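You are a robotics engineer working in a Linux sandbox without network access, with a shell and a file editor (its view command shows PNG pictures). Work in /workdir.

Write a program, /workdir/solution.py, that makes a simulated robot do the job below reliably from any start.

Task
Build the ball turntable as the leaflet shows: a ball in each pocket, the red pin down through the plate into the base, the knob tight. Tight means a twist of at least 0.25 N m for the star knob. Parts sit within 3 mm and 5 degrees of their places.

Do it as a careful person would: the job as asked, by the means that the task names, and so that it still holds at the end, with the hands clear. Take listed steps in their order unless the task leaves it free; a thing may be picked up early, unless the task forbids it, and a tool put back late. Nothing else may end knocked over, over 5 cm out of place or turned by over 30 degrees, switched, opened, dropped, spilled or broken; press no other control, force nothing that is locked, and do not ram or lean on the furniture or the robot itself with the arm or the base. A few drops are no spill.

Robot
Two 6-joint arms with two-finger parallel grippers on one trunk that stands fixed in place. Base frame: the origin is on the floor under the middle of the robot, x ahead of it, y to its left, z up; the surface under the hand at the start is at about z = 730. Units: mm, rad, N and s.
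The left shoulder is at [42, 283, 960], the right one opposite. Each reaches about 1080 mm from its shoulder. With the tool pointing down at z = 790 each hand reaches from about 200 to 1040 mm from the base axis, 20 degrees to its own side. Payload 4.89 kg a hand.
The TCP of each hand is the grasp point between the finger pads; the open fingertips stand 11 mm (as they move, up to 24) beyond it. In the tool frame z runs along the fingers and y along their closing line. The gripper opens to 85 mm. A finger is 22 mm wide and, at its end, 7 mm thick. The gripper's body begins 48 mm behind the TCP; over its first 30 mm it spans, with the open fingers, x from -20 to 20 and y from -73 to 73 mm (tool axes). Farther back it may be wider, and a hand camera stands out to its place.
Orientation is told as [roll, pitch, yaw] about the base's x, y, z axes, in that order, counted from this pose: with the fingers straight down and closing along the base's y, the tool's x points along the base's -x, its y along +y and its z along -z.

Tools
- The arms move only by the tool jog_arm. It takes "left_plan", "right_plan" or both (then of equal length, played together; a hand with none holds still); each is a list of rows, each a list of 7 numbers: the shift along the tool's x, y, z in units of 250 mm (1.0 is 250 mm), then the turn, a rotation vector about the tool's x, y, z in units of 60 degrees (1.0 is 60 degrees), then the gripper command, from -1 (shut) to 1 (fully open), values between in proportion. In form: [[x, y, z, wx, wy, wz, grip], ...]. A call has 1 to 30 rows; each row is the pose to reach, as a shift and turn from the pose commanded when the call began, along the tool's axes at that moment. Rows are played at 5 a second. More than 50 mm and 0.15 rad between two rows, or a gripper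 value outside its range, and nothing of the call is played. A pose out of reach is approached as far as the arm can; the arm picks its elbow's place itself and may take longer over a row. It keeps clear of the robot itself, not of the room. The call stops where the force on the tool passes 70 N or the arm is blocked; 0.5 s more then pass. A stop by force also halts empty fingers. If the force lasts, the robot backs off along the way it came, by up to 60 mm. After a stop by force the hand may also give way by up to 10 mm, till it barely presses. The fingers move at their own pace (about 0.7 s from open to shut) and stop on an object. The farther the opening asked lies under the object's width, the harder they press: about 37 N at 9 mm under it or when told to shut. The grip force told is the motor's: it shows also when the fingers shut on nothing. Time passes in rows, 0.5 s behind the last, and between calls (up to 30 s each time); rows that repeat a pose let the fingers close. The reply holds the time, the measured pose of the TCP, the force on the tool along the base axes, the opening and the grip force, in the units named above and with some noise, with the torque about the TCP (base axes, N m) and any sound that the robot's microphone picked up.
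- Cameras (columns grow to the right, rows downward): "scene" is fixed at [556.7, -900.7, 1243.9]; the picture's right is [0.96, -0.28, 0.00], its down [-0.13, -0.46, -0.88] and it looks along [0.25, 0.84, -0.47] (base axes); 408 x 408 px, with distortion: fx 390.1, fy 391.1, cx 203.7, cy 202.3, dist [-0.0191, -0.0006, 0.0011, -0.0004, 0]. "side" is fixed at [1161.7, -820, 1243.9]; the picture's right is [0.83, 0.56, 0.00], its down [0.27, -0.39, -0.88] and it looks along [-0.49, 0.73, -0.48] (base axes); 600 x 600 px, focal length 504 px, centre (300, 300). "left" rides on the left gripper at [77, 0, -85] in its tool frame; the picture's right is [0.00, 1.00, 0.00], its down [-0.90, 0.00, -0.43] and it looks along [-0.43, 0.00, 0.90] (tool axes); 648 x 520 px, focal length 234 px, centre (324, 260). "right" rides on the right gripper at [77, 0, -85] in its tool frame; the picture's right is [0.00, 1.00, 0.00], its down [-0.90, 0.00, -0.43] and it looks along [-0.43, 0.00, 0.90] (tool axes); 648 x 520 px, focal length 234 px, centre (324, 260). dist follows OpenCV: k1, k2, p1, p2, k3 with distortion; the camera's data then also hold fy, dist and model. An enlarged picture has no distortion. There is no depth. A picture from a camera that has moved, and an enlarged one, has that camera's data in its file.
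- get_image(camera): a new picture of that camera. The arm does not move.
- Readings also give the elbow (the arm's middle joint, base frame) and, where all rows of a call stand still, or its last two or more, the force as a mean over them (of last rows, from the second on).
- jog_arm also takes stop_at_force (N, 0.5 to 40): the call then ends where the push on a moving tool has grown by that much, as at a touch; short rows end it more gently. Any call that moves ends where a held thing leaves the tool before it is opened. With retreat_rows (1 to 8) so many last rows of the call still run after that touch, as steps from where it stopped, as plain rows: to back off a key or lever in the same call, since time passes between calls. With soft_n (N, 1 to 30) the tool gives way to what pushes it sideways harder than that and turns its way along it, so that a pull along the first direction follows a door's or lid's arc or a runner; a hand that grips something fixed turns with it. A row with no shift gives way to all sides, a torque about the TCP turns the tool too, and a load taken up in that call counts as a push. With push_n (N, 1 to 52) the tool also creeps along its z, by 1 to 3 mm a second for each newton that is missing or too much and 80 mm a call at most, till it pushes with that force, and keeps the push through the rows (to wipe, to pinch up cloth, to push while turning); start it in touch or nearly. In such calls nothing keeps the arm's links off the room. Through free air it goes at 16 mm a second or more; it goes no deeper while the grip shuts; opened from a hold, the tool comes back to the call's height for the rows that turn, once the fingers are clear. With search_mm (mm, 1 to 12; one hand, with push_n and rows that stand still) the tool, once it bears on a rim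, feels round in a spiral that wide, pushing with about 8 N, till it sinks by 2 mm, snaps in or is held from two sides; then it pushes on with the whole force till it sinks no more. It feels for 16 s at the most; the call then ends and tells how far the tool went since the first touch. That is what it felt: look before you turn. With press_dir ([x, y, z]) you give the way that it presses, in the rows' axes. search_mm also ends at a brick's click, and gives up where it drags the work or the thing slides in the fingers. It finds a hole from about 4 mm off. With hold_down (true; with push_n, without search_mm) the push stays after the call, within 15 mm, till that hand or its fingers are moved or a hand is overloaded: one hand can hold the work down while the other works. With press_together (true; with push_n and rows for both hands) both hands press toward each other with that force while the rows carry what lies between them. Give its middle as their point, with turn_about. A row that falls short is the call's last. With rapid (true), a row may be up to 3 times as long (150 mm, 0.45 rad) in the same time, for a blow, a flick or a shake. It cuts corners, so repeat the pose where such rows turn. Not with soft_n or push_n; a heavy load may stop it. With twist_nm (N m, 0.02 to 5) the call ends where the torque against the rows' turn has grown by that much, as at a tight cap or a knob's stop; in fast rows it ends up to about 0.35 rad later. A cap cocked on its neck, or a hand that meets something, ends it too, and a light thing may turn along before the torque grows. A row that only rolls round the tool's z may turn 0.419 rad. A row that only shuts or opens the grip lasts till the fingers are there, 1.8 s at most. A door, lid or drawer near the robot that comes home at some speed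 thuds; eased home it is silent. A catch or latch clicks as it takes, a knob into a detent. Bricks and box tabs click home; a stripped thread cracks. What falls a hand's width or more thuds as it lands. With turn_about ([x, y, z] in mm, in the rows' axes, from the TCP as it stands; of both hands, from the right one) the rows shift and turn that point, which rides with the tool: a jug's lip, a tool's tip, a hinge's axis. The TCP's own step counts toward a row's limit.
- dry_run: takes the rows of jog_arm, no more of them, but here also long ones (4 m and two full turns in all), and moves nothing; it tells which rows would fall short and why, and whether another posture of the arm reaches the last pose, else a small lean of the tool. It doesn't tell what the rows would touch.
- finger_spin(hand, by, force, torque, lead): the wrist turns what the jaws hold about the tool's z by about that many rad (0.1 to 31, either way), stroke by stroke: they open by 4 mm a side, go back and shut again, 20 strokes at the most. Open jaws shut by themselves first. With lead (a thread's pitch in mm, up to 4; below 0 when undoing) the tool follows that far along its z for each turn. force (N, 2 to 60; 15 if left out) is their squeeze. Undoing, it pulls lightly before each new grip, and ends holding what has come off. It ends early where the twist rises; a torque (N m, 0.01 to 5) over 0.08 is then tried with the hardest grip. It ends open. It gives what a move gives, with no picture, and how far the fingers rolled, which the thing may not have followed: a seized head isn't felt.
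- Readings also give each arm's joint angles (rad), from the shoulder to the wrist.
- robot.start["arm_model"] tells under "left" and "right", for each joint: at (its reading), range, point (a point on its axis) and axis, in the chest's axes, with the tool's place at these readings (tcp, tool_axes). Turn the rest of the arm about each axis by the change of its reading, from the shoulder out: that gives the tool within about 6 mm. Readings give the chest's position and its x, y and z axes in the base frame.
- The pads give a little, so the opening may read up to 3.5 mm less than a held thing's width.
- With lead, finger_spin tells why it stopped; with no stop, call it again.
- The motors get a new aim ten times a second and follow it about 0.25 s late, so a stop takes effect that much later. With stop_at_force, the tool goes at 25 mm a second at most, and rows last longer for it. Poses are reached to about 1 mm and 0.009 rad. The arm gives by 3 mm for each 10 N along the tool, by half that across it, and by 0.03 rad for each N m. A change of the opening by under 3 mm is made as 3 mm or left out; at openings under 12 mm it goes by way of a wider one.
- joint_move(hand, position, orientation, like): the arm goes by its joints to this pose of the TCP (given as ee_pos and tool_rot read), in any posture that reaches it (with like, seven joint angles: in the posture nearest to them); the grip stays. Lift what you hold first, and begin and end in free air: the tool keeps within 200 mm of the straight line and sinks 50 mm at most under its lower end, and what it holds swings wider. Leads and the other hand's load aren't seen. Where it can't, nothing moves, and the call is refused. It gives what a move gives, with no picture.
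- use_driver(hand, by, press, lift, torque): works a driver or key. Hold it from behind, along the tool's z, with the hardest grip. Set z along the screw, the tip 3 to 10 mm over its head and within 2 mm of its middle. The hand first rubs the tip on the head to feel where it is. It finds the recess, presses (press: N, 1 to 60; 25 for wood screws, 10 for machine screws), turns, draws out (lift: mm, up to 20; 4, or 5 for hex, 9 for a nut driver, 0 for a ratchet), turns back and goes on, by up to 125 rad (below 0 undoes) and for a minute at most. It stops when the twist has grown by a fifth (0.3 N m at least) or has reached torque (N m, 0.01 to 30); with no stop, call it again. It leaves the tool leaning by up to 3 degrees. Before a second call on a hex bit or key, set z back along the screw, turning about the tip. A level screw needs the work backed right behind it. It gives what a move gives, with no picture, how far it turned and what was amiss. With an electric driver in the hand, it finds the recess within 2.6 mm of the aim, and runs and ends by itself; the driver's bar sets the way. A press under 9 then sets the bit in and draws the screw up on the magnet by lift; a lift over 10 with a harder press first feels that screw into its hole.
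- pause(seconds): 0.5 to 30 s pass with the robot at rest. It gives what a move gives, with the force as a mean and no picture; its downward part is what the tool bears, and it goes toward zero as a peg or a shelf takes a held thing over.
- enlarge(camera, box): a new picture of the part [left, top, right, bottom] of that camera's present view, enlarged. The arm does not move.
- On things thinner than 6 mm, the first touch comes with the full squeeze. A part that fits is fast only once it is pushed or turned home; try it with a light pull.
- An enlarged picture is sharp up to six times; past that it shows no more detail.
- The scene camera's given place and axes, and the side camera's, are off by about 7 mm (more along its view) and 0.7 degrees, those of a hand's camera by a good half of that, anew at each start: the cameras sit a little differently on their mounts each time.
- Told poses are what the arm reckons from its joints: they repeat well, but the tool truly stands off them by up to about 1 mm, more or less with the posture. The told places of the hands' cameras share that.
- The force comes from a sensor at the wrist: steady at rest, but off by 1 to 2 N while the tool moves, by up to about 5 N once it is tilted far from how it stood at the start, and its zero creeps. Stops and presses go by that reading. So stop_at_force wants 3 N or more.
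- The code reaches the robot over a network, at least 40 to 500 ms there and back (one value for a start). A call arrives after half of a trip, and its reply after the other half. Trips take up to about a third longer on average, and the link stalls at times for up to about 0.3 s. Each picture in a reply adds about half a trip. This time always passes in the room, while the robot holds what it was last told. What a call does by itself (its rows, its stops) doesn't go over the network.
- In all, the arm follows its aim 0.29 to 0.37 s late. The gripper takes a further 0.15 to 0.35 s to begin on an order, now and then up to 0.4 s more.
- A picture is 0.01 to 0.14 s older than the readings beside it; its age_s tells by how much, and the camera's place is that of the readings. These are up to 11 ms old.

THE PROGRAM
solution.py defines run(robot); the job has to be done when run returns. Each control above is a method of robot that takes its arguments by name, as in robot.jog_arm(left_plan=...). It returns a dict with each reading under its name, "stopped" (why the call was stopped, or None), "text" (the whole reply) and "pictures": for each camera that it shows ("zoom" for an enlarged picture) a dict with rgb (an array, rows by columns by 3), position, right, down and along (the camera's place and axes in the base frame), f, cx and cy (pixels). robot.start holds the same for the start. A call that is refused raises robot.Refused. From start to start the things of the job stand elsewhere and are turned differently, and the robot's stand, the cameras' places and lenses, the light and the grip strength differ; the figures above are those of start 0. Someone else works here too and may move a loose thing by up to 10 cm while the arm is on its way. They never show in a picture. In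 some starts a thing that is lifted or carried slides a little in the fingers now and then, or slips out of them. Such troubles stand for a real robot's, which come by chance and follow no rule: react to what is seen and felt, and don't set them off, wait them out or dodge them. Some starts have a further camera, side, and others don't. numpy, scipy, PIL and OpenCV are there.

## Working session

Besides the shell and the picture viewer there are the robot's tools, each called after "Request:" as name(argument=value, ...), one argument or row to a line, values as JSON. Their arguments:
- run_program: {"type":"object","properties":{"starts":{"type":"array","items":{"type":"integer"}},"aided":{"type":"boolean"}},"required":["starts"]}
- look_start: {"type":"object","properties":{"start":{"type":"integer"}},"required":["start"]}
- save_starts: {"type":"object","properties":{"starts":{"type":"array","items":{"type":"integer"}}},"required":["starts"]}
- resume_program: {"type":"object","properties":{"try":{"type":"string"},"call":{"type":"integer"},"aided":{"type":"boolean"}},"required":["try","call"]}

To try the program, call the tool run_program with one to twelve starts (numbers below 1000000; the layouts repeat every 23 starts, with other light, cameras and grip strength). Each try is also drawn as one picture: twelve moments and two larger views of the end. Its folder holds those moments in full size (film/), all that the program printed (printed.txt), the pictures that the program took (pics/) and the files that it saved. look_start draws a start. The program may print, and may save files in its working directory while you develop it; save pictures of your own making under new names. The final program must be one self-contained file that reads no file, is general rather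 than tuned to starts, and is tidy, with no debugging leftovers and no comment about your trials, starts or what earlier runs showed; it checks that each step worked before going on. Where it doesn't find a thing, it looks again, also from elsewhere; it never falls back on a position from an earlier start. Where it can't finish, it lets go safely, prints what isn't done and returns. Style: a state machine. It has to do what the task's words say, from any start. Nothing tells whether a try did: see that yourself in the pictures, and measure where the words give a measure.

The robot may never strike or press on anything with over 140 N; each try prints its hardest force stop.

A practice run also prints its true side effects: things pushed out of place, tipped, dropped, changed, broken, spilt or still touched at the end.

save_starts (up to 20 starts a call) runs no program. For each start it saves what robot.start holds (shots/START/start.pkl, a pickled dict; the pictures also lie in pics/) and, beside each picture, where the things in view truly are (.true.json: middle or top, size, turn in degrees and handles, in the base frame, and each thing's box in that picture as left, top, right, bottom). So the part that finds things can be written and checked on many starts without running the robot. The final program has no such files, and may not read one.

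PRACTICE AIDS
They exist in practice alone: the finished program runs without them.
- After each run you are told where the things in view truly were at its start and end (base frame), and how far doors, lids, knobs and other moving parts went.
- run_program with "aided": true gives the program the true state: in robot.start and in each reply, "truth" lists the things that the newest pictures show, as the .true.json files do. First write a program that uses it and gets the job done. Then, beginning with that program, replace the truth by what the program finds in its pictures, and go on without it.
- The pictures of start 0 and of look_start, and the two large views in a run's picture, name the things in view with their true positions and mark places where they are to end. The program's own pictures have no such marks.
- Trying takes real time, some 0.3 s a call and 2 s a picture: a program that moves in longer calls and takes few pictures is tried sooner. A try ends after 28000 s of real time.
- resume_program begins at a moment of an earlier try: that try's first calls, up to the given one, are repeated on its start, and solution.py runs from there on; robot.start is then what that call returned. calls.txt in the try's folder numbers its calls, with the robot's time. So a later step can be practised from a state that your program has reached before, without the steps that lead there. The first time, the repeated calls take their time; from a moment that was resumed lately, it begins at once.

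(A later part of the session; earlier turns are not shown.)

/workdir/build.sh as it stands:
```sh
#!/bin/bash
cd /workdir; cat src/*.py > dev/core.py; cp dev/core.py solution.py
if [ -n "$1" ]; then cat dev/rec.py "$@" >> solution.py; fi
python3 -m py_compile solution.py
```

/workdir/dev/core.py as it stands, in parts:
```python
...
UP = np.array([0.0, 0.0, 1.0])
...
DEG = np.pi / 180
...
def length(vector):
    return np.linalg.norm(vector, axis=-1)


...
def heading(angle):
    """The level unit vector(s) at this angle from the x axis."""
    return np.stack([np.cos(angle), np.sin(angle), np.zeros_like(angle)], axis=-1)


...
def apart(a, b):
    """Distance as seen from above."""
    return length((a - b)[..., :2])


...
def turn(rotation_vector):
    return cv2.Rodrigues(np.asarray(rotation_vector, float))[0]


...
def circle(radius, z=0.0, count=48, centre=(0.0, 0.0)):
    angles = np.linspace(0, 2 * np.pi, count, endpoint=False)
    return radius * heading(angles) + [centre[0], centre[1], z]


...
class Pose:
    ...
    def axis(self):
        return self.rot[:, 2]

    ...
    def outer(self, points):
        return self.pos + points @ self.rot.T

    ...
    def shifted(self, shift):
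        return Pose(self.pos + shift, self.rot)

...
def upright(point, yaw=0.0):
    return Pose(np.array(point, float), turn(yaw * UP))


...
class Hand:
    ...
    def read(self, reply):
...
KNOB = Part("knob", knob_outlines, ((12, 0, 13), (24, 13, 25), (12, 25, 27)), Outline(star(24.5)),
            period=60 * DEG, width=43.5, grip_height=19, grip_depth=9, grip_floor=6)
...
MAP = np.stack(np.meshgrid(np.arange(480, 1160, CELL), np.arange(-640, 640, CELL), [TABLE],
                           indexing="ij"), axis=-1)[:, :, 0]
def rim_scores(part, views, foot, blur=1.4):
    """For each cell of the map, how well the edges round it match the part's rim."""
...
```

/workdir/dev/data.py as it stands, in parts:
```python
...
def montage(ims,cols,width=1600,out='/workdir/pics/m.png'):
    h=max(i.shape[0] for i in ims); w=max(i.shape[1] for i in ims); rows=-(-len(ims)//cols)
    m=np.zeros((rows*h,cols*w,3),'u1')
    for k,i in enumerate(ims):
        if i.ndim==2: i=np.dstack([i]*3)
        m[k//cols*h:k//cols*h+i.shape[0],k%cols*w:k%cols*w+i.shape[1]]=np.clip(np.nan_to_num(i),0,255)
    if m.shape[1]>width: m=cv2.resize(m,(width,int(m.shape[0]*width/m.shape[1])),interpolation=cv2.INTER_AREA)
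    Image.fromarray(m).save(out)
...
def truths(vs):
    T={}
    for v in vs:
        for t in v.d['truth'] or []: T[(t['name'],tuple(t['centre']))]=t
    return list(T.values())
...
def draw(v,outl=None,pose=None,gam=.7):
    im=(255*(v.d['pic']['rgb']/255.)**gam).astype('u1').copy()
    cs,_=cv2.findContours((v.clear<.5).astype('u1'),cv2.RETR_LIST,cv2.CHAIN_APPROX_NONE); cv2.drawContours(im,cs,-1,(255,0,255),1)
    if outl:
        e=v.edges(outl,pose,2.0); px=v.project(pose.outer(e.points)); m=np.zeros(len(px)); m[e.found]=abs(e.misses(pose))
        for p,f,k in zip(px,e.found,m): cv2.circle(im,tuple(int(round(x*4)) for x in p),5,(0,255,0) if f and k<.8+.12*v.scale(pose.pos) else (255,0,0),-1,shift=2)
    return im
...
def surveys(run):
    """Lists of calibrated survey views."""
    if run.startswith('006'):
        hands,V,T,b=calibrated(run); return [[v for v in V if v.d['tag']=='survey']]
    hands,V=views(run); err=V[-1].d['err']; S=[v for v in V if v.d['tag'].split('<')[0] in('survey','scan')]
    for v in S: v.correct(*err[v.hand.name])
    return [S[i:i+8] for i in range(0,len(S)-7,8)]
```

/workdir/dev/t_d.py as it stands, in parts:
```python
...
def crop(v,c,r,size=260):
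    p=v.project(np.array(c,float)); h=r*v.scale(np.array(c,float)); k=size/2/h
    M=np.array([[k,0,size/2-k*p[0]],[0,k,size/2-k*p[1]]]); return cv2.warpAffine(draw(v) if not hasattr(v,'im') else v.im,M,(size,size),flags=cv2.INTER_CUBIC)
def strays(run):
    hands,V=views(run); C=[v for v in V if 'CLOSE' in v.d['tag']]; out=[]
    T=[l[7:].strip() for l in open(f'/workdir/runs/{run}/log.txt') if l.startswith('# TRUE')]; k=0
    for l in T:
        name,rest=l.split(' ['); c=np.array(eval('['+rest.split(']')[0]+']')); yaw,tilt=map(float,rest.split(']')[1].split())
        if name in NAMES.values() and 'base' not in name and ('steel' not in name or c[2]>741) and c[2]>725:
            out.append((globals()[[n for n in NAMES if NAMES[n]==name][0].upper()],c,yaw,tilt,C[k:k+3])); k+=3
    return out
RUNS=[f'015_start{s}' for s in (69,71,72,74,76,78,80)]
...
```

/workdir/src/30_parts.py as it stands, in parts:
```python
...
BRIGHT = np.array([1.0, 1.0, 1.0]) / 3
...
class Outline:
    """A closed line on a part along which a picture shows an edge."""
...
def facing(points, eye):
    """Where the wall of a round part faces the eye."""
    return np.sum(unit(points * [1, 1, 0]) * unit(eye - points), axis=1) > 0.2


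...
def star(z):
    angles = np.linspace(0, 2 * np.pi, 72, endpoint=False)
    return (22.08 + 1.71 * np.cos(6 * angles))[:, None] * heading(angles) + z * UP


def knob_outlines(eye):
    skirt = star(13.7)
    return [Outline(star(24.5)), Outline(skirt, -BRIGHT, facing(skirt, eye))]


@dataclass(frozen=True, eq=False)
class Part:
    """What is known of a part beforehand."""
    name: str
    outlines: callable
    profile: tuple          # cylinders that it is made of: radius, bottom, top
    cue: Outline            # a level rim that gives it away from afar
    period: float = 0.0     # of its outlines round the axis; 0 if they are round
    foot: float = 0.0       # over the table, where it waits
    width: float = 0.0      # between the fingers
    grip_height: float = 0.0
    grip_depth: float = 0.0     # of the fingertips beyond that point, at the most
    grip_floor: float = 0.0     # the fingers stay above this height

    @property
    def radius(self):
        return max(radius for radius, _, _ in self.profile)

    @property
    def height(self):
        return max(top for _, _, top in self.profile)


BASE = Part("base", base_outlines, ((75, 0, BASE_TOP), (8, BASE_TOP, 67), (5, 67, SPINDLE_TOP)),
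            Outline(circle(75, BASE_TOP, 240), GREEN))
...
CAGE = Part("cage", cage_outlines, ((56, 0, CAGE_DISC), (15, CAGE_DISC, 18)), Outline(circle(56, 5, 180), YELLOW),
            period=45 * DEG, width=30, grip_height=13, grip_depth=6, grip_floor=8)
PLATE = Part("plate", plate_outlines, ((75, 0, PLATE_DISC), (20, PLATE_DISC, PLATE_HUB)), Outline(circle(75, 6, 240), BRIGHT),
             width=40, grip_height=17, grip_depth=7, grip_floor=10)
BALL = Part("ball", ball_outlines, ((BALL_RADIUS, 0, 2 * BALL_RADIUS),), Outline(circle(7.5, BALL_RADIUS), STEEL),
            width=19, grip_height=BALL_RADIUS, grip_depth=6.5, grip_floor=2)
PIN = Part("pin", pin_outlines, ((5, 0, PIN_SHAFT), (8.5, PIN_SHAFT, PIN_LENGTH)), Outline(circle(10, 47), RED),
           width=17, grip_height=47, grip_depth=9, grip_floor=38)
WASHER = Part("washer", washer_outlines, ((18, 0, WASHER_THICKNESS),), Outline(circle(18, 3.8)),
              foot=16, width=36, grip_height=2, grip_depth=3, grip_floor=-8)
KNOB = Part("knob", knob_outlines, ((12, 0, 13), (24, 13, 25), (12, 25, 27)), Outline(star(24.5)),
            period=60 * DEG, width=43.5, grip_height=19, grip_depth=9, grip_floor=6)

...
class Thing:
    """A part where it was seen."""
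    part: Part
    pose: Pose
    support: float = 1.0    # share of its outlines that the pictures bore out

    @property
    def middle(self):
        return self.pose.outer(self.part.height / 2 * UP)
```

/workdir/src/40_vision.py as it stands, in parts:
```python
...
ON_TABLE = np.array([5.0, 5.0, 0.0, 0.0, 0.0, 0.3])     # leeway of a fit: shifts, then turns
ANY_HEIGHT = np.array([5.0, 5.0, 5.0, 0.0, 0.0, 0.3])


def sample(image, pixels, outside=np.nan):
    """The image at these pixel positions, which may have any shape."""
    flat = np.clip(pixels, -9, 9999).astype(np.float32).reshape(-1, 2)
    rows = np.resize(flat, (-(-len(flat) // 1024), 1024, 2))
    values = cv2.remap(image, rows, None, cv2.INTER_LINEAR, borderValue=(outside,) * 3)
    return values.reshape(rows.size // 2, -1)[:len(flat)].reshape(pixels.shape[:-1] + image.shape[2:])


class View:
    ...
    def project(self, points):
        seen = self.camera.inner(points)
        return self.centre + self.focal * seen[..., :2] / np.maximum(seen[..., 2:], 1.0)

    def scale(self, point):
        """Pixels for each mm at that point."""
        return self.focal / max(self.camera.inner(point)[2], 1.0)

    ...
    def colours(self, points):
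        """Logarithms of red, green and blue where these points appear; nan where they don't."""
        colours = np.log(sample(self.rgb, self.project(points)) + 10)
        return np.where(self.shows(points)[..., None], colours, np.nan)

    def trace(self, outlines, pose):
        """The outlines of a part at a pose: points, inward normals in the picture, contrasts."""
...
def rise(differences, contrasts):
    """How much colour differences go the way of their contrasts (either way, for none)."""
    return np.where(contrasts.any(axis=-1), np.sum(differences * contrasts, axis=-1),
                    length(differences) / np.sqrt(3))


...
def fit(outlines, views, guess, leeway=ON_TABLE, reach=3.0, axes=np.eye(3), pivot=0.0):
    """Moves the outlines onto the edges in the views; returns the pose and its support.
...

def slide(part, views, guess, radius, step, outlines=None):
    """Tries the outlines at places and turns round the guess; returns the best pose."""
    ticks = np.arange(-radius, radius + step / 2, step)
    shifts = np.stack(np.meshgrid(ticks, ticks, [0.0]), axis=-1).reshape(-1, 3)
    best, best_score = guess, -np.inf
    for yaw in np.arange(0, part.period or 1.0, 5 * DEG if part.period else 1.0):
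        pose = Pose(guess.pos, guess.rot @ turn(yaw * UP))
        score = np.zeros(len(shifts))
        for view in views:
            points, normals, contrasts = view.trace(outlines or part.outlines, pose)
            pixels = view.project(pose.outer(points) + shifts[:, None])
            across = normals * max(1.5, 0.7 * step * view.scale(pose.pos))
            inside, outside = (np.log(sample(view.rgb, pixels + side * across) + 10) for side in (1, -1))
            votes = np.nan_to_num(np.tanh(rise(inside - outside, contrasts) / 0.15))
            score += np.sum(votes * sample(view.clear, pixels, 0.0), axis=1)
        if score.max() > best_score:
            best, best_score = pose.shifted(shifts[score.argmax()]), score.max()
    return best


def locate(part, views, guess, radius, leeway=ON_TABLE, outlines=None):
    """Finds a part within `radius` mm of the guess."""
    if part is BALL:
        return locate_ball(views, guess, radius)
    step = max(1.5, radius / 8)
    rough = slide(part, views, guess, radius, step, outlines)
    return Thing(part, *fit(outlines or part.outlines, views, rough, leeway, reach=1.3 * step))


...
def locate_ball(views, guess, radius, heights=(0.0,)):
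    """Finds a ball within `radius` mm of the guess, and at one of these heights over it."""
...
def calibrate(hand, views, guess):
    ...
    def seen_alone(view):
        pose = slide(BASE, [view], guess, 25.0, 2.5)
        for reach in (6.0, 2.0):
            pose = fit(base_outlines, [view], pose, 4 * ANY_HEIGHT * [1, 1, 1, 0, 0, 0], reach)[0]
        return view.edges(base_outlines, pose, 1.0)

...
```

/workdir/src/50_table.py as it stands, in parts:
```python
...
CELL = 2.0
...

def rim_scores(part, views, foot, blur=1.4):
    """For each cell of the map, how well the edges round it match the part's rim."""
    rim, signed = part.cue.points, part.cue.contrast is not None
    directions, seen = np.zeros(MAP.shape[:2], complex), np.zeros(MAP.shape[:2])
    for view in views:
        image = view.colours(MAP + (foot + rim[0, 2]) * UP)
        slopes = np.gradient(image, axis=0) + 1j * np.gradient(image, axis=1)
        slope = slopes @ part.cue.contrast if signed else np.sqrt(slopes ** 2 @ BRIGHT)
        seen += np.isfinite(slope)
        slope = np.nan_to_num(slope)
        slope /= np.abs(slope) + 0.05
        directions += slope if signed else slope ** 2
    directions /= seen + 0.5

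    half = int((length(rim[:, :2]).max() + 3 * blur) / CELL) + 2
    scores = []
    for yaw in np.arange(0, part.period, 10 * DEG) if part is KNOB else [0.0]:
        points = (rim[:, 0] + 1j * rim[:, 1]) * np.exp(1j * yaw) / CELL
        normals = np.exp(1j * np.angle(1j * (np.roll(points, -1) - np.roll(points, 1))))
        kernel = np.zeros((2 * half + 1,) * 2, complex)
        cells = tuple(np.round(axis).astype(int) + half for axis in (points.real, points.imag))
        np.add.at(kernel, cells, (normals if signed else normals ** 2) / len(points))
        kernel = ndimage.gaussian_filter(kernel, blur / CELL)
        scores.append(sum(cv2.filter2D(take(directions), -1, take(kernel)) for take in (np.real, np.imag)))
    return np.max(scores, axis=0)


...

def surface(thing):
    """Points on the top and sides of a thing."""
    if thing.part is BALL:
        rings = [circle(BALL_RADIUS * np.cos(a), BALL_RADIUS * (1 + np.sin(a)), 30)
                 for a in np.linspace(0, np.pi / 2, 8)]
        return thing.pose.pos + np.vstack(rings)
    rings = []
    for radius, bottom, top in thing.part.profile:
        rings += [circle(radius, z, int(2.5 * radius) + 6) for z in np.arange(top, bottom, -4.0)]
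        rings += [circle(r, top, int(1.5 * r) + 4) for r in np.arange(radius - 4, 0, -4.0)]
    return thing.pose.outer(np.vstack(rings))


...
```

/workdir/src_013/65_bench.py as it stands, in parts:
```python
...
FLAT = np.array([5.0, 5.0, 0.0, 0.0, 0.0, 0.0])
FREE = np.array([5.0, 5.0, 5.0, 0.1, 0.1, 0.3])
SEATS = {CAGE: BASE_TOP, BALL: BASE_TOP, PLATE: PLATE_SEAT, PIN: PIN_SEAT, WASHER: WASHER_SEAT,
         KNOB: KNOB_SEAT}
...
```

```bash
cd /workdir && cat dev/data.py dev/t_d.py dev/t_f.py
```

```text
import pickle, numpy as np, cv2, glob
from PIL import Image
np.set_printoptions(suppress=True,precision=2,linewidth=200)
def load(run):
    f=open(f'/workdir/runs/{run}/data.pkl','rb'); start=pickle.load(f); out=[]
    while True:
        try: d=pickle.load(f)
        except Exception: break
        d['pic']['rgb']=cv2.imdecode(d['pic'].pop('png'),1); out.append(d)
    return start,out
def montage(ims,cols,width=1600,out='/workdir/pics/m.png'):
    h=max(i.shape[0] for i in ims); w=max(i.shape[1] for i in ims); rows=-(-len(ims)//cols)
    m=np.zeros((rows*h,cols*w,3),'u1')
    for k,i in enumerate(ims):
        if i.ndim==2: i=np.dstack([i]*3)
        m[k//cols*h:k//cols*h+i.shape[0],k%cols*w:k%cols*w+i.shape[1]]=np.clip(np.nan_to_num(i),0,255)
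    if m.shape[1]>width: m=cv2.resize(m,(width,int(m.shape[0]*width/m.shape[1])),interpolation=cv2.INTER_AREA)
    Image.fromarray(m).save(out)
import core
from core import *
class Stub:
    def __init__(s,start): s.start=dict(start,pictures={n:dict(rgb=np.zeros((520,648,3),'u1'),f=start.get('focals',{}).get(n,234.)) for n in ('left','right')})
def views(run,tag=None):
    start,D=load(run); hands={n:Hand(Stub(start),n) for n in ('left','right')}; out=[]
    for d in D:
        if tag and not d['tag'].startswith(tag): continue
        h=hands[d['camera']]
        if d['err']: h.mount_error,h.frame_error=d['err'][h.name]
        h.read(d['last']); v=View(h,d['pic']); v.d=d; v.tool=h.pose; out.append(v)
    return hands,out
def truths(vs):
    T={}
    for v in vs:
        for t in v.d['truth'] or []: T[(t['name'],tuple(t['centre']))]=t
    return list(T.values())
NAMES=dict(base='turntable base',cage='ball cage',plate='turntable plate',ball='steel ball',pin='index pin',washer='thrust washer',knob='star knob')
def draw(v,outl=None,pose=None,gam=.7):
    im=(255*(v.d['pic']['rgb']/255.)**gam).astype('u1').copy()
    cs,_=cv2.findContours((v.clear<.5).astype('u1'),cv2.RETR_LIST,cv2.CHAIN_APPROX_NONE); cv2.drawContours(im,cs,-1,(255,0,255),1)
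    if outl:
        e=v.edges(outl,pose,2.0); px=v.project(pose.outer(e.points)); m=np.zeros(len(px)); m[e.found]=abs(e.misses(pose))
        for p,f,k in zip(px,e.found,m): cv2.circle(im,tuple(int(round(x*4)) for x in p),5,(0,255,0) if f and k<.8+.12*v.scale(pose.pos) else (255,0,0),-1,shift=2)
    return im
def calibrated(run):
    hands,V=views(run); T=truths(V); B=[t for t in T if t['name']=='turntable base'][0]['centre']; first=None
    for n,h in hands.items():
        vs=[v for v in V if v.hand is h and v.d['tag']=='calib']
        m,b=calibrate(h,vs,upright([B[0]+3,B[1]-3,730]))
        if first is None: first=at_height(b.pos,730)
        h.set_errors(m,h.frame_error+b.pos-first)
        for v in V:
            if v.hand is h: v.correct(h.mount_error,h.frame_error)
    return hands,V,T,first

def say(*a): print(*a)
def surveys(run):
    """Lists of calibrated survey views."""
    if run.startswith('006'):
        hands,V,T,b=calibrated(run); return [[v for v in V if v.d['tag']=='survey']]
    hands,V=views(run); err=V[-1].d['err']; S=[v for v in V if v.d['tag'].split('<')[0] in('survey','scan')]
    for v in S: v.correct(*err[v.hand.name])
    return [S[i:i+8] for i in range(0,len(S)-7,8)]
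from data import *
def crop(v,c,r,size=260):
    p=v.project(np.array(c,float)); h=r*v.scale(np.array(c,float)); k=size/2/h
    M=np.array([[k,0,size/2-k*p[0]],[0,k,size/2-k*p[1]]]); return cv2.warpAffine(draw(v) if not hasattr(v,'im') else v.im,M,(size,size),flags=cv2.INTER_CUBIC)
def strays(run):
    hands,V=views(run); C=[v for v in V if 'CLOSE' in v.d['tag']]; out=[]
    T=[l[7:].strip() for l in open(f'/workdir/runs/{run}/log.txt') if l.startswith('# TRUE')]; k=0
    for l in T:
        name,rest=l.split(' ['); c=np.array(eval('['+rest.split(']')[0]+']')); yaw,tilt=map(float,rest.split(']')[1].split())
        if name in NAMES.values() and 'base' not in name and ('steel' not in name or c[2]>741) and c[2]>725:
            out.append((globals()[[n for n in NAMES if NAMES[n]==name][0].upper()],c,yaw,tilt,C[k:k+3])); k+=3
    return out
RUNS=[f'015_start{s}' for s in (69,71,72,74,76,78,80)]
if __name__=='__main__':
  ims=[]
  for run in RUNS:
    for P,c,yaw,tilt,vs in strays(run):
        if tilt>5 and P is not WASHER or P is BALL and run[-2:]=='69' or P is WASHER and run[-2:] in('69','76'):
            ims+=[crop(v,c,P.radius+(25 if P is PIN else 12),178) for v in vs]
  montage(ims,9,1602)
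from data import *
import sys,time
def job(run):
  out=[]
  for S in surveys(run)[:1]:
    T=truths(S); B=[t for t in truths(views(run)[1][:30]) if t['name']=='turntable base'][0]['centre']
    known=[Thing(BASE,upright([B[0],B[1],730]))]; line=run[4:]; t0=time.time()
    for P in eval(__import__("os").environ.get("P","CAGE,PLATE,PIN,WASHER,KNOB,BALL")):
        C=np.array([t['centre'] for t in T if t['name']==NAMES[P.name]]); n=8 if P is BALL else 1
        F=find(P,S,known,n+5); ok=[f for f in F if apart(C,f.pose.pos).min()<4]; bad=[f for f in F if apart(C,f.pose.pos).min()>8]
        line+=f" {P.name}:{len(ok)} {min([f.support for f in ok],default=0):.2f}/{max([f.support for f in bad],default=0):.2f}"
        known+=F[:n]
    out.append(line+f' {time.time()-t0:.0f}s')
  return '\n'.join(out)
from multiprocessing import Pool
print('\n'.join(Pool(2).map(job,sys.argv[1:],1)))
```

View /workdir/start0/pics/000_side.png

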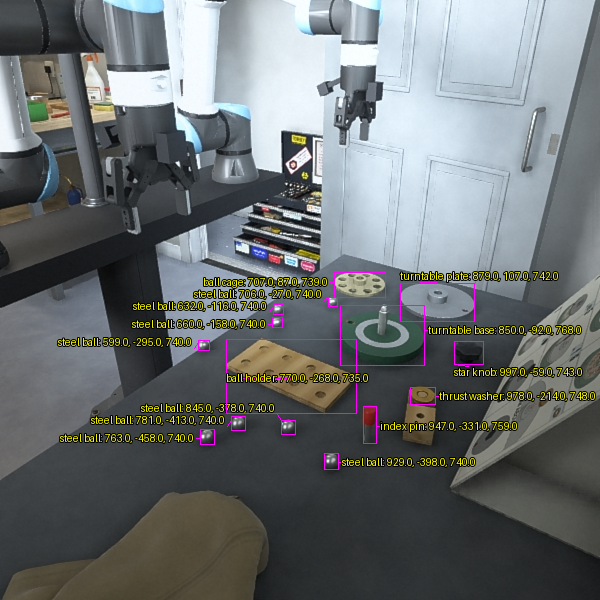

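```bash
cd /workdir && awk '/STATE start_knob/{p=1} /STATE straighten/{p=0} p' runs/013_start47/log.txt | cut -c1-330; echo; grep -n -B7 -A6 'SLID washer\|SLID thrust' runs/012_start4/log.txt | cut -c1-200 | head -40
```

```text
# STATE start_knob 271
272 606.9  {'right': 19} [850.1, -93.2, 848.4] [0.0, -0.002, 2.267] F [-0.6, -0.1, 0.3] M [0.03, -0.1, -0.02] w 43.2 40.7 
273 enlarge see<start_knob [1518s]
# held knob fit-exp [ 0.8 -0.7 -0.3] tilt 0.2 0.3 truth-exp (array([ 0. ,  0. , -0.6]), 0, 25.0)
274 enlarge look_past<start_knob [1519s]
# seen see_turntable base [850.3 -93.3 730. ] moved [ 0.2 -0.1  0. ] sup 1.0 tilt 0.0 truth- (array([-0.3,  0.3,  0. ]), 0, -90.0)
275 608.9  {'right': 3} [849.5, -92.8, 840.8] [0.0, -0.002, 2.265] F [0.7, 0.7, 0.0] M [-0.09, 0.07, -0.01] w 43.2 40.1 
276 610.4  {'right': 10, 'stop_at_force': 4.0} [849.5, -92.8, 837.0] [0.0, -0.002, 2.265] F [0.1, 0.7, 1.2] M [-0.04, 0.02, -0.02] w 43.2 39.7 stopped in row 4 (right hand): the force on the tool changed by as much as was asked; the commanded pose now lies on the row's line, as far along as the tool got
277 614.4  {'right': 16, 'push_n': 4.0} [849.5, -92.6, 836.4] [-0.002, 0.0, -0.138] F [0.5, 0.3, 3.5] M [0.0, 0.06, 0.02] w 43.2 39.9 
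278 618.3  {'right': 16, 'push_n': 4.0} [849.6, -92.5, 835.9] [-0.002, -0.002, -2.532] F [0.9, 0.3, 4.2] M [-0.03, 0.1, 0.03] w 43.2 39.4 
279 619.8  {'right': 3} [849.6, -92.5, 835.9] [0.0, 0.0, -2.534] F [3.0, 0.1, -2.2] M [0.03, 0.01, -0.03] w 43.2 39.7 
280 621.2  {'right': 3} [849.6, -92.5, 835.9] [0.0, 0.002, -2.532] F [0.3, 0.1, 1.0] M [0.02, 0.06, -0.01] w 43.2 39.6 
# STATE tighten 280
281 687.5 finger_spin {'hand': 'right', 'by': 31.0, 'force': 15.0, 'torque': 0.6, 'lead': 1.5} [849.7, -92.4, 833.9] [0.0, -0.002, -2.353] F [-0.1, 0.5, 0.1] M [-0.04, -0.02, -0.03] w 64.4 0.0  fingers rolled: 15.533 strokes: 6
# MOVED star knob [850.0, -93.0, 813.0] -60.0 0 last [850. -93. 818.]
282 761.8 finger_spin {'hand': 'right', 'by': 31.0, 'force': 15.0, 'torque': 0.6, 'lead': 1.5} [850.1, -92.5, 832.2] [-0.007, -0.007, -0.106] F [1.1, 0.7, 0.5] M [-0.1, 0.14, -0.04] w 64.4 0.0 the twist at the wrist rose to the torque asked for fingers rolled: 14.312 strokes: 7
283 763.1  {'right': 3} [850.3, -92.4, 841.8] [-0.007, -0.007, -0.106] F [-0.3, 0.0, -0.5] M [0.03, -0.01, -0.04] w 64.4 0.0 
284 764.3  {'right': 2} [850.0, -92.7, 858.8] [-0.007, -0.007, -0.106] F [0.2, 0.2, 0.3] M [-0.01, 0.05, -0.04] w 64.4 0.1 
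285 765.9  {'right': 4} [852.0, -92.8, 917.0] [0.0, -0.002, 0.241] F [-0.2, 0.8, 0.5] M [-0.09, -0.03, -0.05] w 64.4 0.1 
286 enlarge tighten [1825s]
287 768.1  {'right': 6} [796.4, -106.6, 899.3] [-0.002, -0.613, 0.234] F [-0.5, 1.7, -0.2] M [-0.14, -0.05, -0.17] w 64.4 0.0 
288 enlarge tighten [1828s]
# seen see_fitted knob [849.4 -92.9 796.9] moved [-0.9  0.4 -0.1] sup 0.69 tilt 0.3 truth- (array([ 0.6, -0.1, -0.4]), 0, -171.0)

520-386 enlarge pick_up<take [809s]
521-# seen pick_up washer [ 921.7 -268.6  746. ] moved [-0. -0.  0.] sup 0.67 tilt 0.0 truth- (array([0.3, 0.6, 0. ]), 0, -9.0)
522-387 741.6  {'right': 8, 'stop_at_force': 5.0} [921.7, -268.4, 767.3] [0.0, -0.004, 0.719] F [0.4, 0.0, 0.5] M [-0.02, 0.06, 0.0] w 53.5 0.1 
523-388 743.6  {'right': 4} [921.8, -268.4, 767.4] [0.0, -0.004, 0.719] F [0.4, -0.3, 0.8] M [0.02, 0.05, 0.0] w 35.3 26.5 
524-389 744.7  {'right': 2} [921.9, -268.2, 774.6] [0.0, -0.004, 0.719] F [1.2, -0.1, 0.4] M [0.02, 0.18, -0.02] w 35.3 27.1 
525-# STATE fit_washer 389
526-390 747.1  {'right': 12} [875.8, -156.1, 849.6] [-0.009, 0.002, 0.44] F [0.4, -0.6, 0.7] M [0.1, 0.07, -0.02] w 0.0 20.8 stopped in row 9 (right hand): the held thing left the tool; the commanded 
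527:# SLID washer [-0.9 -0.6 20.8] -> [-10.2 -88.6 115.6] [923.0, -233.0, 736.0] tilt 168
528-# MOVED pin block [920.0, -301.0, 745.0] -101.0 0 last [ 918. -297.  745.]
529-# PRINT fit_washer: the right arm was stopped: stopped in row 9 (right hand): the held thing left the tool; the commanded pose is now the measured one
530-# STATE recover 390
531-391 748.8 pause {'seconds': 1.0} [875.9, -156.0, 849.8] [-0.007, 0.002, 0.44] F [0.5, -0.6, 0.2] M [0.08, 0.07, -0.01] w 0.0 20.1 
532-392 750.0  {'right': 2} [876.1, -156.1, 858.9] [-0.007, 0.002, 0.44] F [1.3, -0.2, 0.4] M [0.01, 0.19, -0.02] w 0.0 19.8 
533-393 751.1  {'right': 2} [876.0, -156.1, 858.8] [-0.007, 0.002, 0.44] F [1.2, -0.2, 0.4] M [0.03, 0.18, -0.02] w 0.0 20.6 
```

```bash
cd /workdir && for s in 69 71 72 74 76 78 80; do echo "== $s"; grep -E '^# (TRUE|EXC)' runs/015_start$s/log.txt | grep -v 'steel ball.*740.0\]\|holder\|leaflet\|base' | cut -c8-70 | tr '\n' ';'; echo; done; grep -h -E '^# TRUE' runs/015_start69/log.txt | cut -c8-70 | tr '\n' ';'
```

```text
== 69
etback('the plate is not where it was');ball cage [719.0, 73.0, 739.0] 2.0 0;steel ball [815.0, -243.0, 750.0] -114.0 165;turntable plate [979.0, 107.0, 742.0] 78.0 0;thrust washer [935.0, -182.0, 732.0] -39.0 180;index pin [948.0, -330.0, 759.0] 61.0 0;star knob [1039.0, -38.0, 743.0] -34.0 180;pin block [990.0, -244.0, 745.0] -73.0 0;
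== 71
ball cage [686.0, 270.0, 739.0] 65.0 0;turntable plate [904.0, 199.0, 742.0] -107.0 0;thrust washer [969.0, -112.0, 732.0] 133.0 180;index pin [776.0, -99.0, 748.0] 141.0 84;star knob [638.0, -79.0, 743.0] -12.0 180;pin block [917.0, -132.0, 745.0] -95.0 0;
== 72
ball cage [705.0, 82.0, 739.0] -174.0 0;steel ball [685.0, 574.0, 10.0] -74.0 96;turntable plate [853.0, 141.0, 742.0] -175.0 0;thrust washer [907.0, -191.0, 748.0] 6.0 0;index pin [969.0, -125.0, 759.0] 70.0 0;star knob [745.0, -41.0, 743.0] 124.0 0;pin block [909.0, -222.0, 745.0] -84.0 0;
== 74
ball cage [730.0, -29.0, 739.0] 99.0 0;turntable plate [870.0, -3.0, 759.0] -70.0 13;thrust washer [918.0, -223.0, 748.0] 10.0 0;index pin [964.0, -144.0, 759.0] -177.0 0;star knob [597.0, -249.0, 743.0] 53.0 0;pin block [923.0, -253.0, 745.0] -82.0 0;
== 76
ball cage [767.0, 134.0, 751.0] 78.0 12;turntable plate [889.0, 199.0, 752.0] -79.0 8;thrust washer [891.0, 31.0, 752.0] -34.0 0;index pin [813.0, 41.0, 758.0] -60.0 84;star knob [752.0, 59.0, 747.0] -110.0 53;pin block [964.0, -48.0, 745.0] -90.0 0;
== 78
ball cage [700.0, 147.0, 739.0] 8.0 0;steel ball [779.0, -218.0, 750.0] -10.0 75;turntable plate [852.0, 113.0, 742.0] -19.0 0;thrust washer [879.0, -102.0, 752.0] -19.0 0;index pin [778.0, -352.0, 759.0] 104.0 0;star knob [644.0, 19.0, 753.0] -179.0 90;pin block [932.0, -240.0, 745.0] -91.0 0;
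== 80
ypeError('Value after * must be an iterable, not NoneType');ypeError('Value after * must be an iterable, not NoneType');etback('the left arm was stopped: stopped in row 6 (left hand):;ball cage [771.0, 270.0, 739.0] 19.0 0;turntable plate [937.0, 266.0, 742.0] -85.0 0;thrust washer [930.0, -81.0, 748.0] 9.0 0;index pin [758.0, -49.0, 759.0] 89.0 0;star knob [884.0, -46.0, 743.0] 58.0 180;pin block [928.0, -111.0, 745.0] -91.0 0;
ball cage [719.0, 73.0, 739.0] 2.0 0;steel ball [599.0, -295.0, 740.0] -1.0 0;steel ball [706.0, -27.0, 740.0] 142.0 0;steel ball [781.0, -413.0, 740.0] -150.0 0;steel ball [634.0, -207.0, 740.0] 17.0 115;steel ball [661.0, -158.0, 740.0] -80.0 1;steel ball [815.0, -243.0, 750.0] -114.0 165;steel ball [929.0, -398.0, 740.0] -89.0 0;steel ball [845.0, -378.0, 740.0] -158.0 0;turntable plate [979.0, 107.0, 742.0] 78.0 0;thrust washer [935.0, -182.0, 732.0] -39.0 180;index pin [948.0, -330.0, 759.0] 61.0 0;star knob [1039.0, -38.0, 743.0] -34.0 180;ball holder [770.0, -267.0, 735.0] -90.0 0;turntable base [850.0, -92.0, 768.0] -90.0 0;pin block [990.0, -244.0, 745.0] -73.0 0;
```

```bash
cd /workdir && grep -h '^# held' runs/013_*/log.txt | awk '{print}' | sed 's/truth-exp.*array//' | awk -F'tilt' '{split($2,a," "); if (a[2]>1.2 || a[1]>1.2) print}' | head; cd dev && cat > t_e.py <<'E'
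from t_d import *
ims=[]
for run in RUNS:
    for P,c,yaw,tilt,vs in strays(run):
        if P is KNOB and tilt>5 and run[-2:]!='71':
            for v in vs: v.im=(255*(v.d['pic']['rgb']/255.)**.5).astype('u1')
            ims+=[crop(v,c,32,266) for v in vs]
montage(ims,6,1600)
E
python3 t_e.py
```

```text
# held pin fit-exp [0.1 0.4 0.2] tilt 0.1 1.4 ([ 0.4,  1.5, -0.3]), 1, 130.0)
```

View /workdir/pics/m.png

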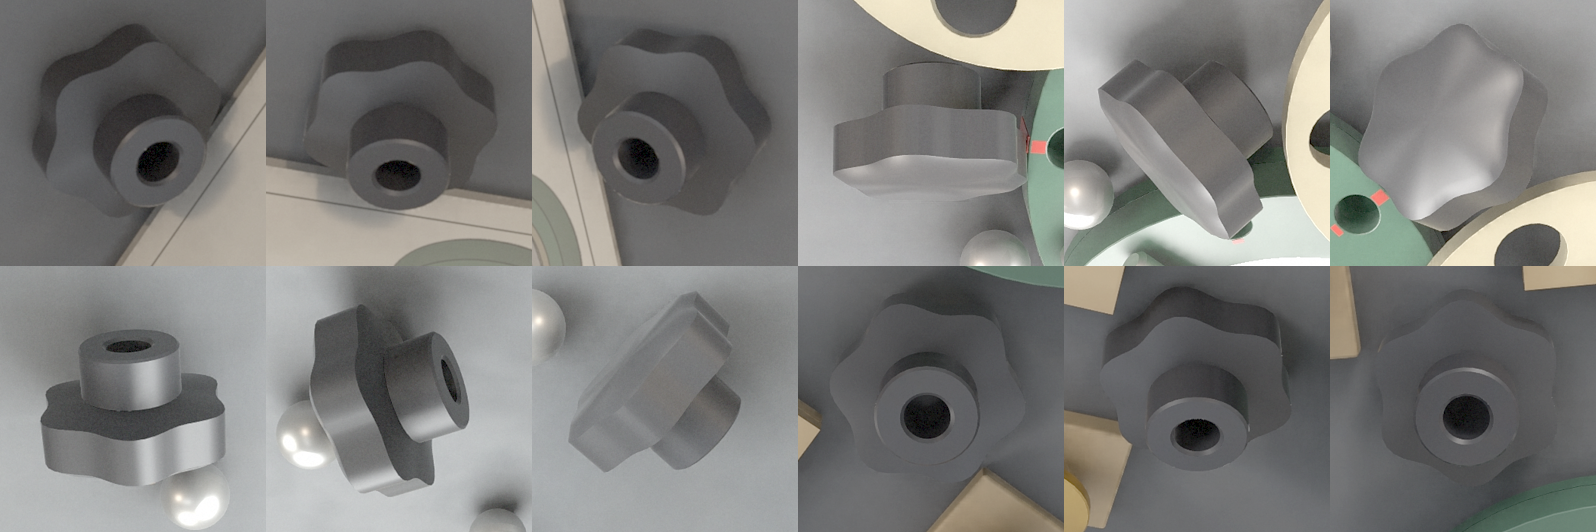

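```bash
cd /workdir && python3 - <<'E'
import re
p='src/30_parts.py'; s=open(p).read()
old=s[s.index('def knob_outlines'):s.index('@dataclass(frozen=True')]
new='''def knob_outlines(eye):
    near, far = (star(24.5), star(13.7)) if eye[2] > 19 else (star(13.7), star(24.5))
    boss = circle(11.3, 0.3, 40)
    from_below, past_star = eye[2] < 0, length(eye[:2]) > 1.3 * eye[2]
    return [Outline(star(24.5)) if eye[2] > 19 else Outline(near),
            Outline(far, -BRIGHT, facing(far, eye)),
            Outline(boss, shown=from_below | (past_star & facing(boss, eye))),
            Outline(circle(5.2, 0.3, 24), -BRIGHT, from_below)]


'''.replace("Outline(star(24.5)) if eye[2] > 19 else Outline(near)","Outline(near)")
s=s.replace(old,new); open(p,'w').write(s)
E
./build.sh; cd dev; cat > t_g.py <<'E'
from t_d import *
import sys,time
from multiprocessing import Pool
CUES={'knobD':(KNOB,Outline(circle(21,12,72),-BRIGHT),3.0),'knobU':(KNOB,Outline(circle(22,12,72)),2.5),'knobS':(KNOB,None,1.4),'pin':(PIN,None,2.5),'washer':(WASHER,None,1.4),'ball':(BALL,None,1.4),'cage':(CAGE,None,2.0),'plate':(PLATE,None,2.0)}
def job(run):
    S=surveys(run)[1]; out=[]; T=truths(S)
    st=strays(run)
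    for name,(P,cue,blur) in CUES.items():
        todo=[s for s in st if s[0] is P]
        if not todo: continue
        Q=replace(P,cue=cue) if cue else P
        H=np.arange(4,45,6.); sc=np.array([rim_scores(Q,S,h-Q.cue.points[0,2],blur) for h in H])
        if P is BALL:
            for t in T:
                if 'steel' in t['name'] and t['centre'][2]<742: sc[:,apart(MAP,np.array(t['centre']))<14]=0
        pk=np.argwhere((sc==ndimage.maximum_filter(sc,(99,15,15)))&(sc>.03)); pk=pk[np.argsort(-sc[tuple(pk.T)])][:40]
        pl=MAP[pk[:,1],pk[:,2]]+H[pk[:,0],None]*UP
        for _,c,yaw,tilt,vs in todo:
            k=np.flatnonzero(apart(pl,c)<(26 if P is PIN else 13))
            out.append(f"{name} {run[-2:]} t{tilt:.0f} "+(f"#{k[0]} {sc[tuple(pk[k[0]])]:.2f}/{sc[tuple(pk[int(k[0]==0)])]:.2f} {(pl[k[0]]-c).round()}" if len(k) else '--'))
    return out
R=sorted(sum(Pool(2).map(job,RUNS,1),[]))
for n in CUES: print(' | '.join(r[len(n)+1:] for r in R if r.startswith(n+' ')).replace('. ',' ').replace('.]',']').join([n+': ','']))
E
time python3 t_g.py
```

```text
knobD: 69 t180 #0 0.40/0.31 [9 0 3] | 71 t180 #0 0.40/0.35 [-4  9 -3] | 72 t0 #3 0.28/0.31 [-7  7 -9] | 74 t0 #3 0.31/0.34 [ 1  9 -9] | 76 t53 #14 0.23/0.34 [ -8  -3 -13] | 78 t90 #0 0.38/0.35 [-2  1 -1] | 80 t180 #2 0.31/0.32 [-6 10 -3]
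knobU: 69 t180 #2 0.21/0.34 [-1  0  3] | 71 t180 #1 0.26/0.32 [-4  5 -9] | 72 t0 #2 0.20/0.28 [ 1 -1  9] | 74 t0 #11 0.16/0.27 [ 1  1 15] | 76 t53 #10 0.16/0.26 [ 0  1 -1] | 78 t90 #4 0.19/0.26 [ 0 -1 -7] | 80 t180 #7 0.17/0.29 [-10   8   9]
knobS: 69 t180 #1 0.26/0.32 [-1  0  3] | 71 t180 #0 0.30/0.30 [ 0  1 -3] | 72 t0 #0 0.29/0.27 [ 1 -1  9] | 74 t0 #0 0.27/0.26 [ 1  1 15] | 76 t53 #7 0.19/0.26 [ 0 -1 -7] | 78 t90 #5 0.21/0.25 [-2  1 -7] | 80 t180 #6 0.20/0.26 [-2  0  3]
pin: 69 t0 #0 0.57/0.30 [ 0  0 11] | 71 t84 #0 0.45/0.32 [-10 -15  -2] | 72 t0 #0 0.57/0.32 [-1 -1 11] | 74 t0 #0 0.54/0.29 [ 0 -2 11] | 76 t84 #0 0.51/0.31 [17  9  6] | 78 t0 #0 0.52/0.30 [ 0  0 11] | 80 t0 #0 0.53/0.30 [ 0 -1 11]
washer: 69 t180 #0 0.58/0.25 [1 0 2] | 71 t180 #0 0.56/0.25 [1 0 2] | 72 t0 #0 0.53/0.25 [-1 -1  4] | 74 t0 #0 0.49/0.26 [0 1 4] | 76 t0 #0 0.37/0.26 [ 1 -1  0] | 78 t0 #0 0.48/0.25 [ 1 -2  0] | 80 t0 #0 0.49/0.27 [-2 -1  4]
ball: 69 t165 #0 0.68/0.45 [ 1 -1  2] | 78 t75 #0 0.64/0.46 [ 1 -2  2]
cage: 69 t0 #0 0.43/0.22 [ 1  1 -5] | 71 t0 #0 0.39/0.24 [ 0  0 -5] | 72 t0 #0 0.43/0.21 [-1  0 -5] | 74 t0 #0 0.38/0.21 [ 0  1 -5] | 76 t12 #0 0.30/0.23 [  1   0 -11] | 78 t0 #0 0.42/0.23 [ 0  1 -5] | 80 t0 #0 0.38/0.23 [-1 -2 -5]
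plate: 69 t0 #0 0.63/0.41 [ 1 -1 -2] | 71 t0 #0 0.58/0.35 [ 0 -1 -2] | 72 t0 #0 0.60/0.39 [-1 -1 -2] | 74 t13 #1 0.27/0.29 [  4  -5 -19] | 76 t8 #0 0.37/0.27 [-1 -1  0] | 78 t0 #0 0.59/0.35 [ 0 -1 -2] | 80 t0 #0 0.62/0.44 [-1 -2 -2]
real	0m50.139s
user	1m30.164s
sys	0m1.921s
```

```bash
cd /workdir && python3 - <<'E'
p='src/40_vision.py'; s=open(p).read()
old=s[s.index('def slide('):s.index('def locate(part')]
new='''def grid(radius, step, heights=(0.0,)):
    ticks = np.arange(-radius, radius + step / 2, step)
    return np.stack(np.meshgrid(ticks, ticks, heights), axis=-1).reshape(-1, 3)


def best_guesses(outlines, views, poses, shifts, step):
    """The poses, the best first, each at the shift where its outlines part the most colours."""
    guesses = []
    for pose in poses:
        score, count = np.zeros(len(shifts)), 0
        for view in views:
            points, normals, contrasts = view.trace(outlines, pose)
            pixels = view.project(pose.outer(points) + shifts[:, None])
            across = normals * max(1.5, 0.7 * step * view.scale(pose.pos))
            inside, outside = (np.log(sample(view.rgb, pixels + side * across) + 10) for side in (1, -1))
            votes = np.nan_to_num(np.tanh(rise(inside - outside, contrasts) / 0.15))
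            score += np.sum(votes * sample(view.clear, pixels, 0.0), axis=1)
            count += len(points)
        guesses.append((score.max() / count, pose.shifted(shifts[score.argmax()])))
    return [pose for _, pose in sorted(guesses, key=lambda guess: -guess[0])]


def spins(part, step):
    """Turns about a part's axis that make its outlines differ."""
    return [turn(angle * UP) for angle in np.arange(0, part.period or step, step)]


'''
s=s.replace(old,new)
s=s.replace('''    step = max(1.5, radius / 8)
    rough = slide(part, views, guess, radius, step, outlines)
    return Thing(part, *fit(outlines or part.outlines, views, rough, leeway, reach=1.3 * step))
''','''    outlines, step = outlines or part.outlines, max(1.5, radius / 8)
    poses = [Pose(guess.pos, guess.rot @ spin) for spin in spins(part, 5 * DEG)]
    rough = best_guesses(outlines, views, poses, grid(radius, step), step)[0]
    return Thing(part, *fit(outlines, views, rough, leeway, reach=1.3 * step))


def locate_fallen(part, views, place):
    """Finds a part, however it lies, that has the middle of its cue near the place."""
    pivot = part.cue.points[0, 2]
    if part is BALL:
        ball = locate_ball(views, upright(place - pivot * UP), 6.0, np.arange(-8.0, 8.5, 1.0))
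        return replace(ball, fallen=True)
    leans = [turn(tilt * DEG * heading(angle)) for tilt in part.rests
             for angle in np.arange(0, 360, 15 if tilt % 180 else 360) * DEG]
    poses = [Pose(place - pivot * lean[:, 2], lean @ spin) for lean in leans for spin in spins(part, 15 * DEG)]
    found = []
    for pose in best_guesses(part.outlines, views, poses, grid(9.0, 3.0, np.arange(-15.0, 16, 3)), 3.0)[:12]:
        for reach in (5.0, 3.0):
            pose, support = fit(part.outlines, views, pose, ANY_WAY, reach, pose.rot, pivot)
        found.append(Thing(part, pose, support, fallen=True))
    return max(found, key=lambda thing: thing.support)
''')
s=s.replace('''        ticks = np.arange(-radius, radius + step / 2, step)
        centres = centre + np.stack(np.meshgrid(ticks, ticks, heights), axis=-1).reshape(-1, 3)
''','''        centres = centre + grid(radius, step, heights)
''')
s=s.replace("pose = slide(BASE, [view], guess, 25.0, 2.5)","pose = best_guesses(base_outlines, [view], [guess], grid(25.0, 2.5), 2.5)[0]")
s=s.replace("ANY_HEIGHT = np.array([5.0, 5.0, 5.0, 0.0, 0.0, 0.3])\n","ANY_HEIGHT = np.array([20.0, 20.0, 20.0, 0.0, 0.0, 0.0])\nANY_WAY = np.array([5.0, 5.0, 5.0, 0.1, 0.1, 0.3])\n")
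s=s.replace("4 * ANY_HEIGHT * [1, 1, 1, 0, 0, 0]","ANY_HEIGHT")
open(p,'w').write(s)

p='src/30_parts.py'; s=open(p).read()
s=s.replace('''    grip_floor: float = 0.0     # the fingers stay above this height
''','''    grip_floor: float = 0.0     # the fingers stay above this height
    rests: tuple = (0, 12)      # tilts in degrees that it may lie at after a fall
''')
s=s.replace("grip_floor=38)","grip_floor=38, rests=(0, 70, 85))").replace("grip_floor=-8)","grip_floor=-8, rests=(0, 20))").replace("grip_depth=9, grip_floor=6)","grip_depth=9, grip_floor=6, rests=(0, 53, 90, 180))")
s=s.replace('''that the pictures bore out

''','''that the pictures bore out
    fallen: bool = False

    @property
    def bottom(self):
        """The height of its lowest point."""
        rims = [circle(radius, z) for radius, *ends in self.part.profile for z in ends]
        return self.pose.outer(np.vstack(rims))[:, 2].min()

''')
open(p,'w').write(s)

p='src/50_table.py'; s=open(p).read()
s=s.replace("def rim_scores(part, views, foot, blur=1.4):","def rim_scores(part, views, foot):").replace("+ 3 * blur) / CELL) + 2","+ 4) / CELL) + 2").replace("blur / CELL)","0.7)")
s=s.replace('''def surface(thing):''','''def suspects(part, views, known):
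    """Places, the likeliest first, where a fallen part may have the middle of its cue."""
    heights = np.arange(4.0, 66.0, 6.0)
    scores = np.array([rim_scores(part, views, z - part.cue.points[0, 2]) for z in heights])
    for thing in known:
        if thing.part is part:
            scores[:, apart(MAP, thing.pose.pos) < 1.5 * part.radius] = 0
    peaks = np.argwhere((scores == ndimage.maximum_filter(scores, (len(heights) * 2, 15, 15))) & (scores > 0.1))
    return [MAP[i, j] + heights[k] * UP for k, i, j in peaks[np.argsort(-scores[tuple(peaks.T)])]]


def surface(thing):''')
open(p,'w').write(s)
p='src/65_bench.py'; s=open(p).read()
s=s.replace("FREE = np.array([5.0, 5.0, 5.0, 0.1, 0.1, 0.3])\n","").replace("FREE","ANY_WAY"); open(p,'w').write(s)
p='src/70_job.py'; s=open(p).read()
s=s.replace("FREE","ANY_WAY"); open(p,'w').write(s)
E
./build.sh; cd dev; cat > t_h.py <<'E'
from t_d import *
import sys,time
from multiprocessing import Pool
PP=eval(__import__("os").environ.get("P","CAGE,PLATE,PIN,WASHER,KNOB,BALL"))
def job(run):
    S=surveys(run)[1]; out=[]; T=truths(S); ims=[]
    for P,c,yaw,tilt,vs in strays(run):
        if P not in PP or (tilt<5 and P in (CAGE,PLATE,PIN) and run[-2:]!='69'): continue
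        known=[Thing(BALL,upright(t['centre'])) for t in T if 'steel' in t['name'] and t['centre'][2]<742]
        pl=np.array(suspects(P,S,known)); k=np.flatnonzero(apart(pl,c)<(26 if P is PIN else 13)); t0=time.time()
        if not len(k): out.append(f"{P.name} {run[-2:]} no suspect"); continue
        f=locate_fallen(P,vs,pl[k[0]]); t1=time.time()-t0
        bad=locate_fallen(P,vs,pl[k[0]]+[0,P.radius*.5+22,0])
        out.append(f"{P.name} {run[-2:]} #{k[0]} t{tilt:.0f}/{np.degrees(np.arccos(min(1,f.pose.axis[2]))):.1f} sup {f.support:.2f}/{bad.support:.2f} {(f.middle-c).round(1)} bottom {f.bottom:.1f} {t1:.0f}s")
    return out
print('\n'.join(sorted(sum(Pool(2).map(job,RUNS,1),[]))))
E
time python3 t_h.py
```

```text
ball 69 #0 t165/0.0 sup 0.71/0.04 [ 0.9  0.2 -1. ] bottom 739.5 0s
ball 78 #0 t75/0.0 sup 0.77/0.15 [-0.3 -0.2 -1. ] bottom 739.5 0s
cage 69 #0 t0/0.1 sup 0.99/0.20 [1.1 0.1 0.2] bottom 730.1 4s
cage 76 #0 t12/12.4 sup 0.92/0.11 [ 0.   0.4 -0.3] bottom 729.9 4s
knob 69 #1 t180/0.2 sup 0.76/0.16 [  0.7   0.  -10.9] bottom 718.5 6s
knob 71 #0 t180/1.4 sup 0.78/0.13 [ -0.2   0.5 -11.5] bottom 717.7 6s
knob 72 #0 t0/0.3 sup 0.88/0.17 [ 0.1 -0.7  1.1] bottom 730.5 6s
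knob 74 #0 t0/0.3 sup 0.78/0.20 [ 0.1 -0.2  0.2] bottom 729.7 5s
knob 76 #7 t53/51.5 sup 0.27/0.19 [ 7.   7.2 -9.5] bottom 718.4 6s
knob 78 #5 t90/50.8 sup 0.24/0.15 [  8.1  -5.3 -11.6] bottom 722.5 5s
knob 80 #6 t180/0.1 sup 0.73/0.22 [ -0.9  -0.2 -11.4] bottom 718.1 6s
pin 69 #0 t0/0.1 sup 0.89/0.11 [0.7 0.5 0.2] bottom 729.9 2s
pin 71 #0 t84/83.6 sup 0.73/0.18 [ 0.6  0.6 -1. ] bottom 738.8 2s
pin 76 #0 t84/84.1 sup 0.82/0.17 [ 0.2  0.9 -0. ] bottom 750.0 2s
plate 69 #0 t0/0.1 sup 0.94/0.08 [1.  0.4 0.2] bottom 730.1 1s
plate 74 #1 t13/12.7 sup 0.88/0.10 [ 0.6 -0.9 -0.5] bottom 730.3 1s
plate 76 #0 t8/7.8 sup 0.88/0.07 [0.4 0.2 0.7] bottom 730.6 1s
washer 69 #0 t180/1.1 sup 0.70/0.09 [ 0.5 -0.1 -0.1] bottom 729.6 1s
washer 71 #0 t180/2.0 sup 0.64/0.10 [ 0.9  0.7 -0.6] bottom 728.8 1s
washer 72 #0 t0/0.9 sup 0.72/0.19 [ 0.2 -1.  -0.2] bottom 745.5 1s
washer 74 #0 t0/1.8 sup 0.65/0.22 [ 0.8 -0.3 -0.3] bottom 745.1 1s
washer 76 #0 t0/0.8 sup 0.58/0.16 [0.3 0.2 0.3] bottom 750.1 1s
washer 78 #0 t0/1.4 sup 0.71/0.11 [-0.2 -0.4  0.1] bottom 749.7 1s
washer 80 #0 t0/0.8 sup 0.71/0.17 [-0.4 -1.  -0.4] bottom 745.4 1s
real	1m50.971s
user	3m23.170s
sys	0m0.877s
```

```bash
cd /workdir/dev && cat > t_i.py <<'E'
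from t_d import *
from multiprocessing import Pool
def job(run):
  ims=[];out=[]
  for P,c,yaw,tilt,vs in strays(run):
    if P is KNOB and tilt>5:
        leans=[turn(tilt*DEG*heading(a)) for a in np.arange(0,360,10 if tilt<170 else 360)*DEG]
        poses=[Pose(c-13.5*l[:,2],l@s) for l in leans for s in spins(P,10*DEG)]
        G=best_guesses(P.outlines,vs,poses,grid(2,2,(-2,0,2)),2.0)[:8]; F=[]
        for g in G:
            for reach in (4.,2.): g,sup=fit(P.outlines,vs,g,ANY_WAY,reach,g.rot,19)
            F.append(Thing(P,g,sup))
        f=max(F,key=lambda t:t.support); out.append(f'{run} {tilt} {np.degrees(np.arccos(f.pose.axis[2])):.1f} {f.support:.2f} {f.middle-c} {f.bottom:.1f}')
        pickle.dump((f.pose.pos,f.pose.rot),open(f'/tmp/k{run}.pkl','wb'))
        if run[-2:]!='71':
          for v in vs: v.im=draw(v,P.outlines,f.pose,.5); ims.append(crop(v,c,32,266))
  return ims,out
R=Pool(2).map(job,RUNS,1); print(*sum((r[1] for r in R),[]),sep='\n'); montage(sum((r[0] for r in R),[]),6,1600)
E
python3 t_i.py
```

```text
015_start69 180.0 178.5 0.73 [0.67 0.   0.52] 729.7
015_start71 180.0 179.8 0.69 [-0.03  0.44  0.04] 729.5
015_start76 53.0 53.0 0.55 [0.1  0.11 0.37] 727.9
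015_start78 90.0 91.0 0.66 [-0.4   0.08 -0.61] 728.2
015_start80 180.0 180.0 0.63 [-0.9  -0.18 -0.16] 729.3
```

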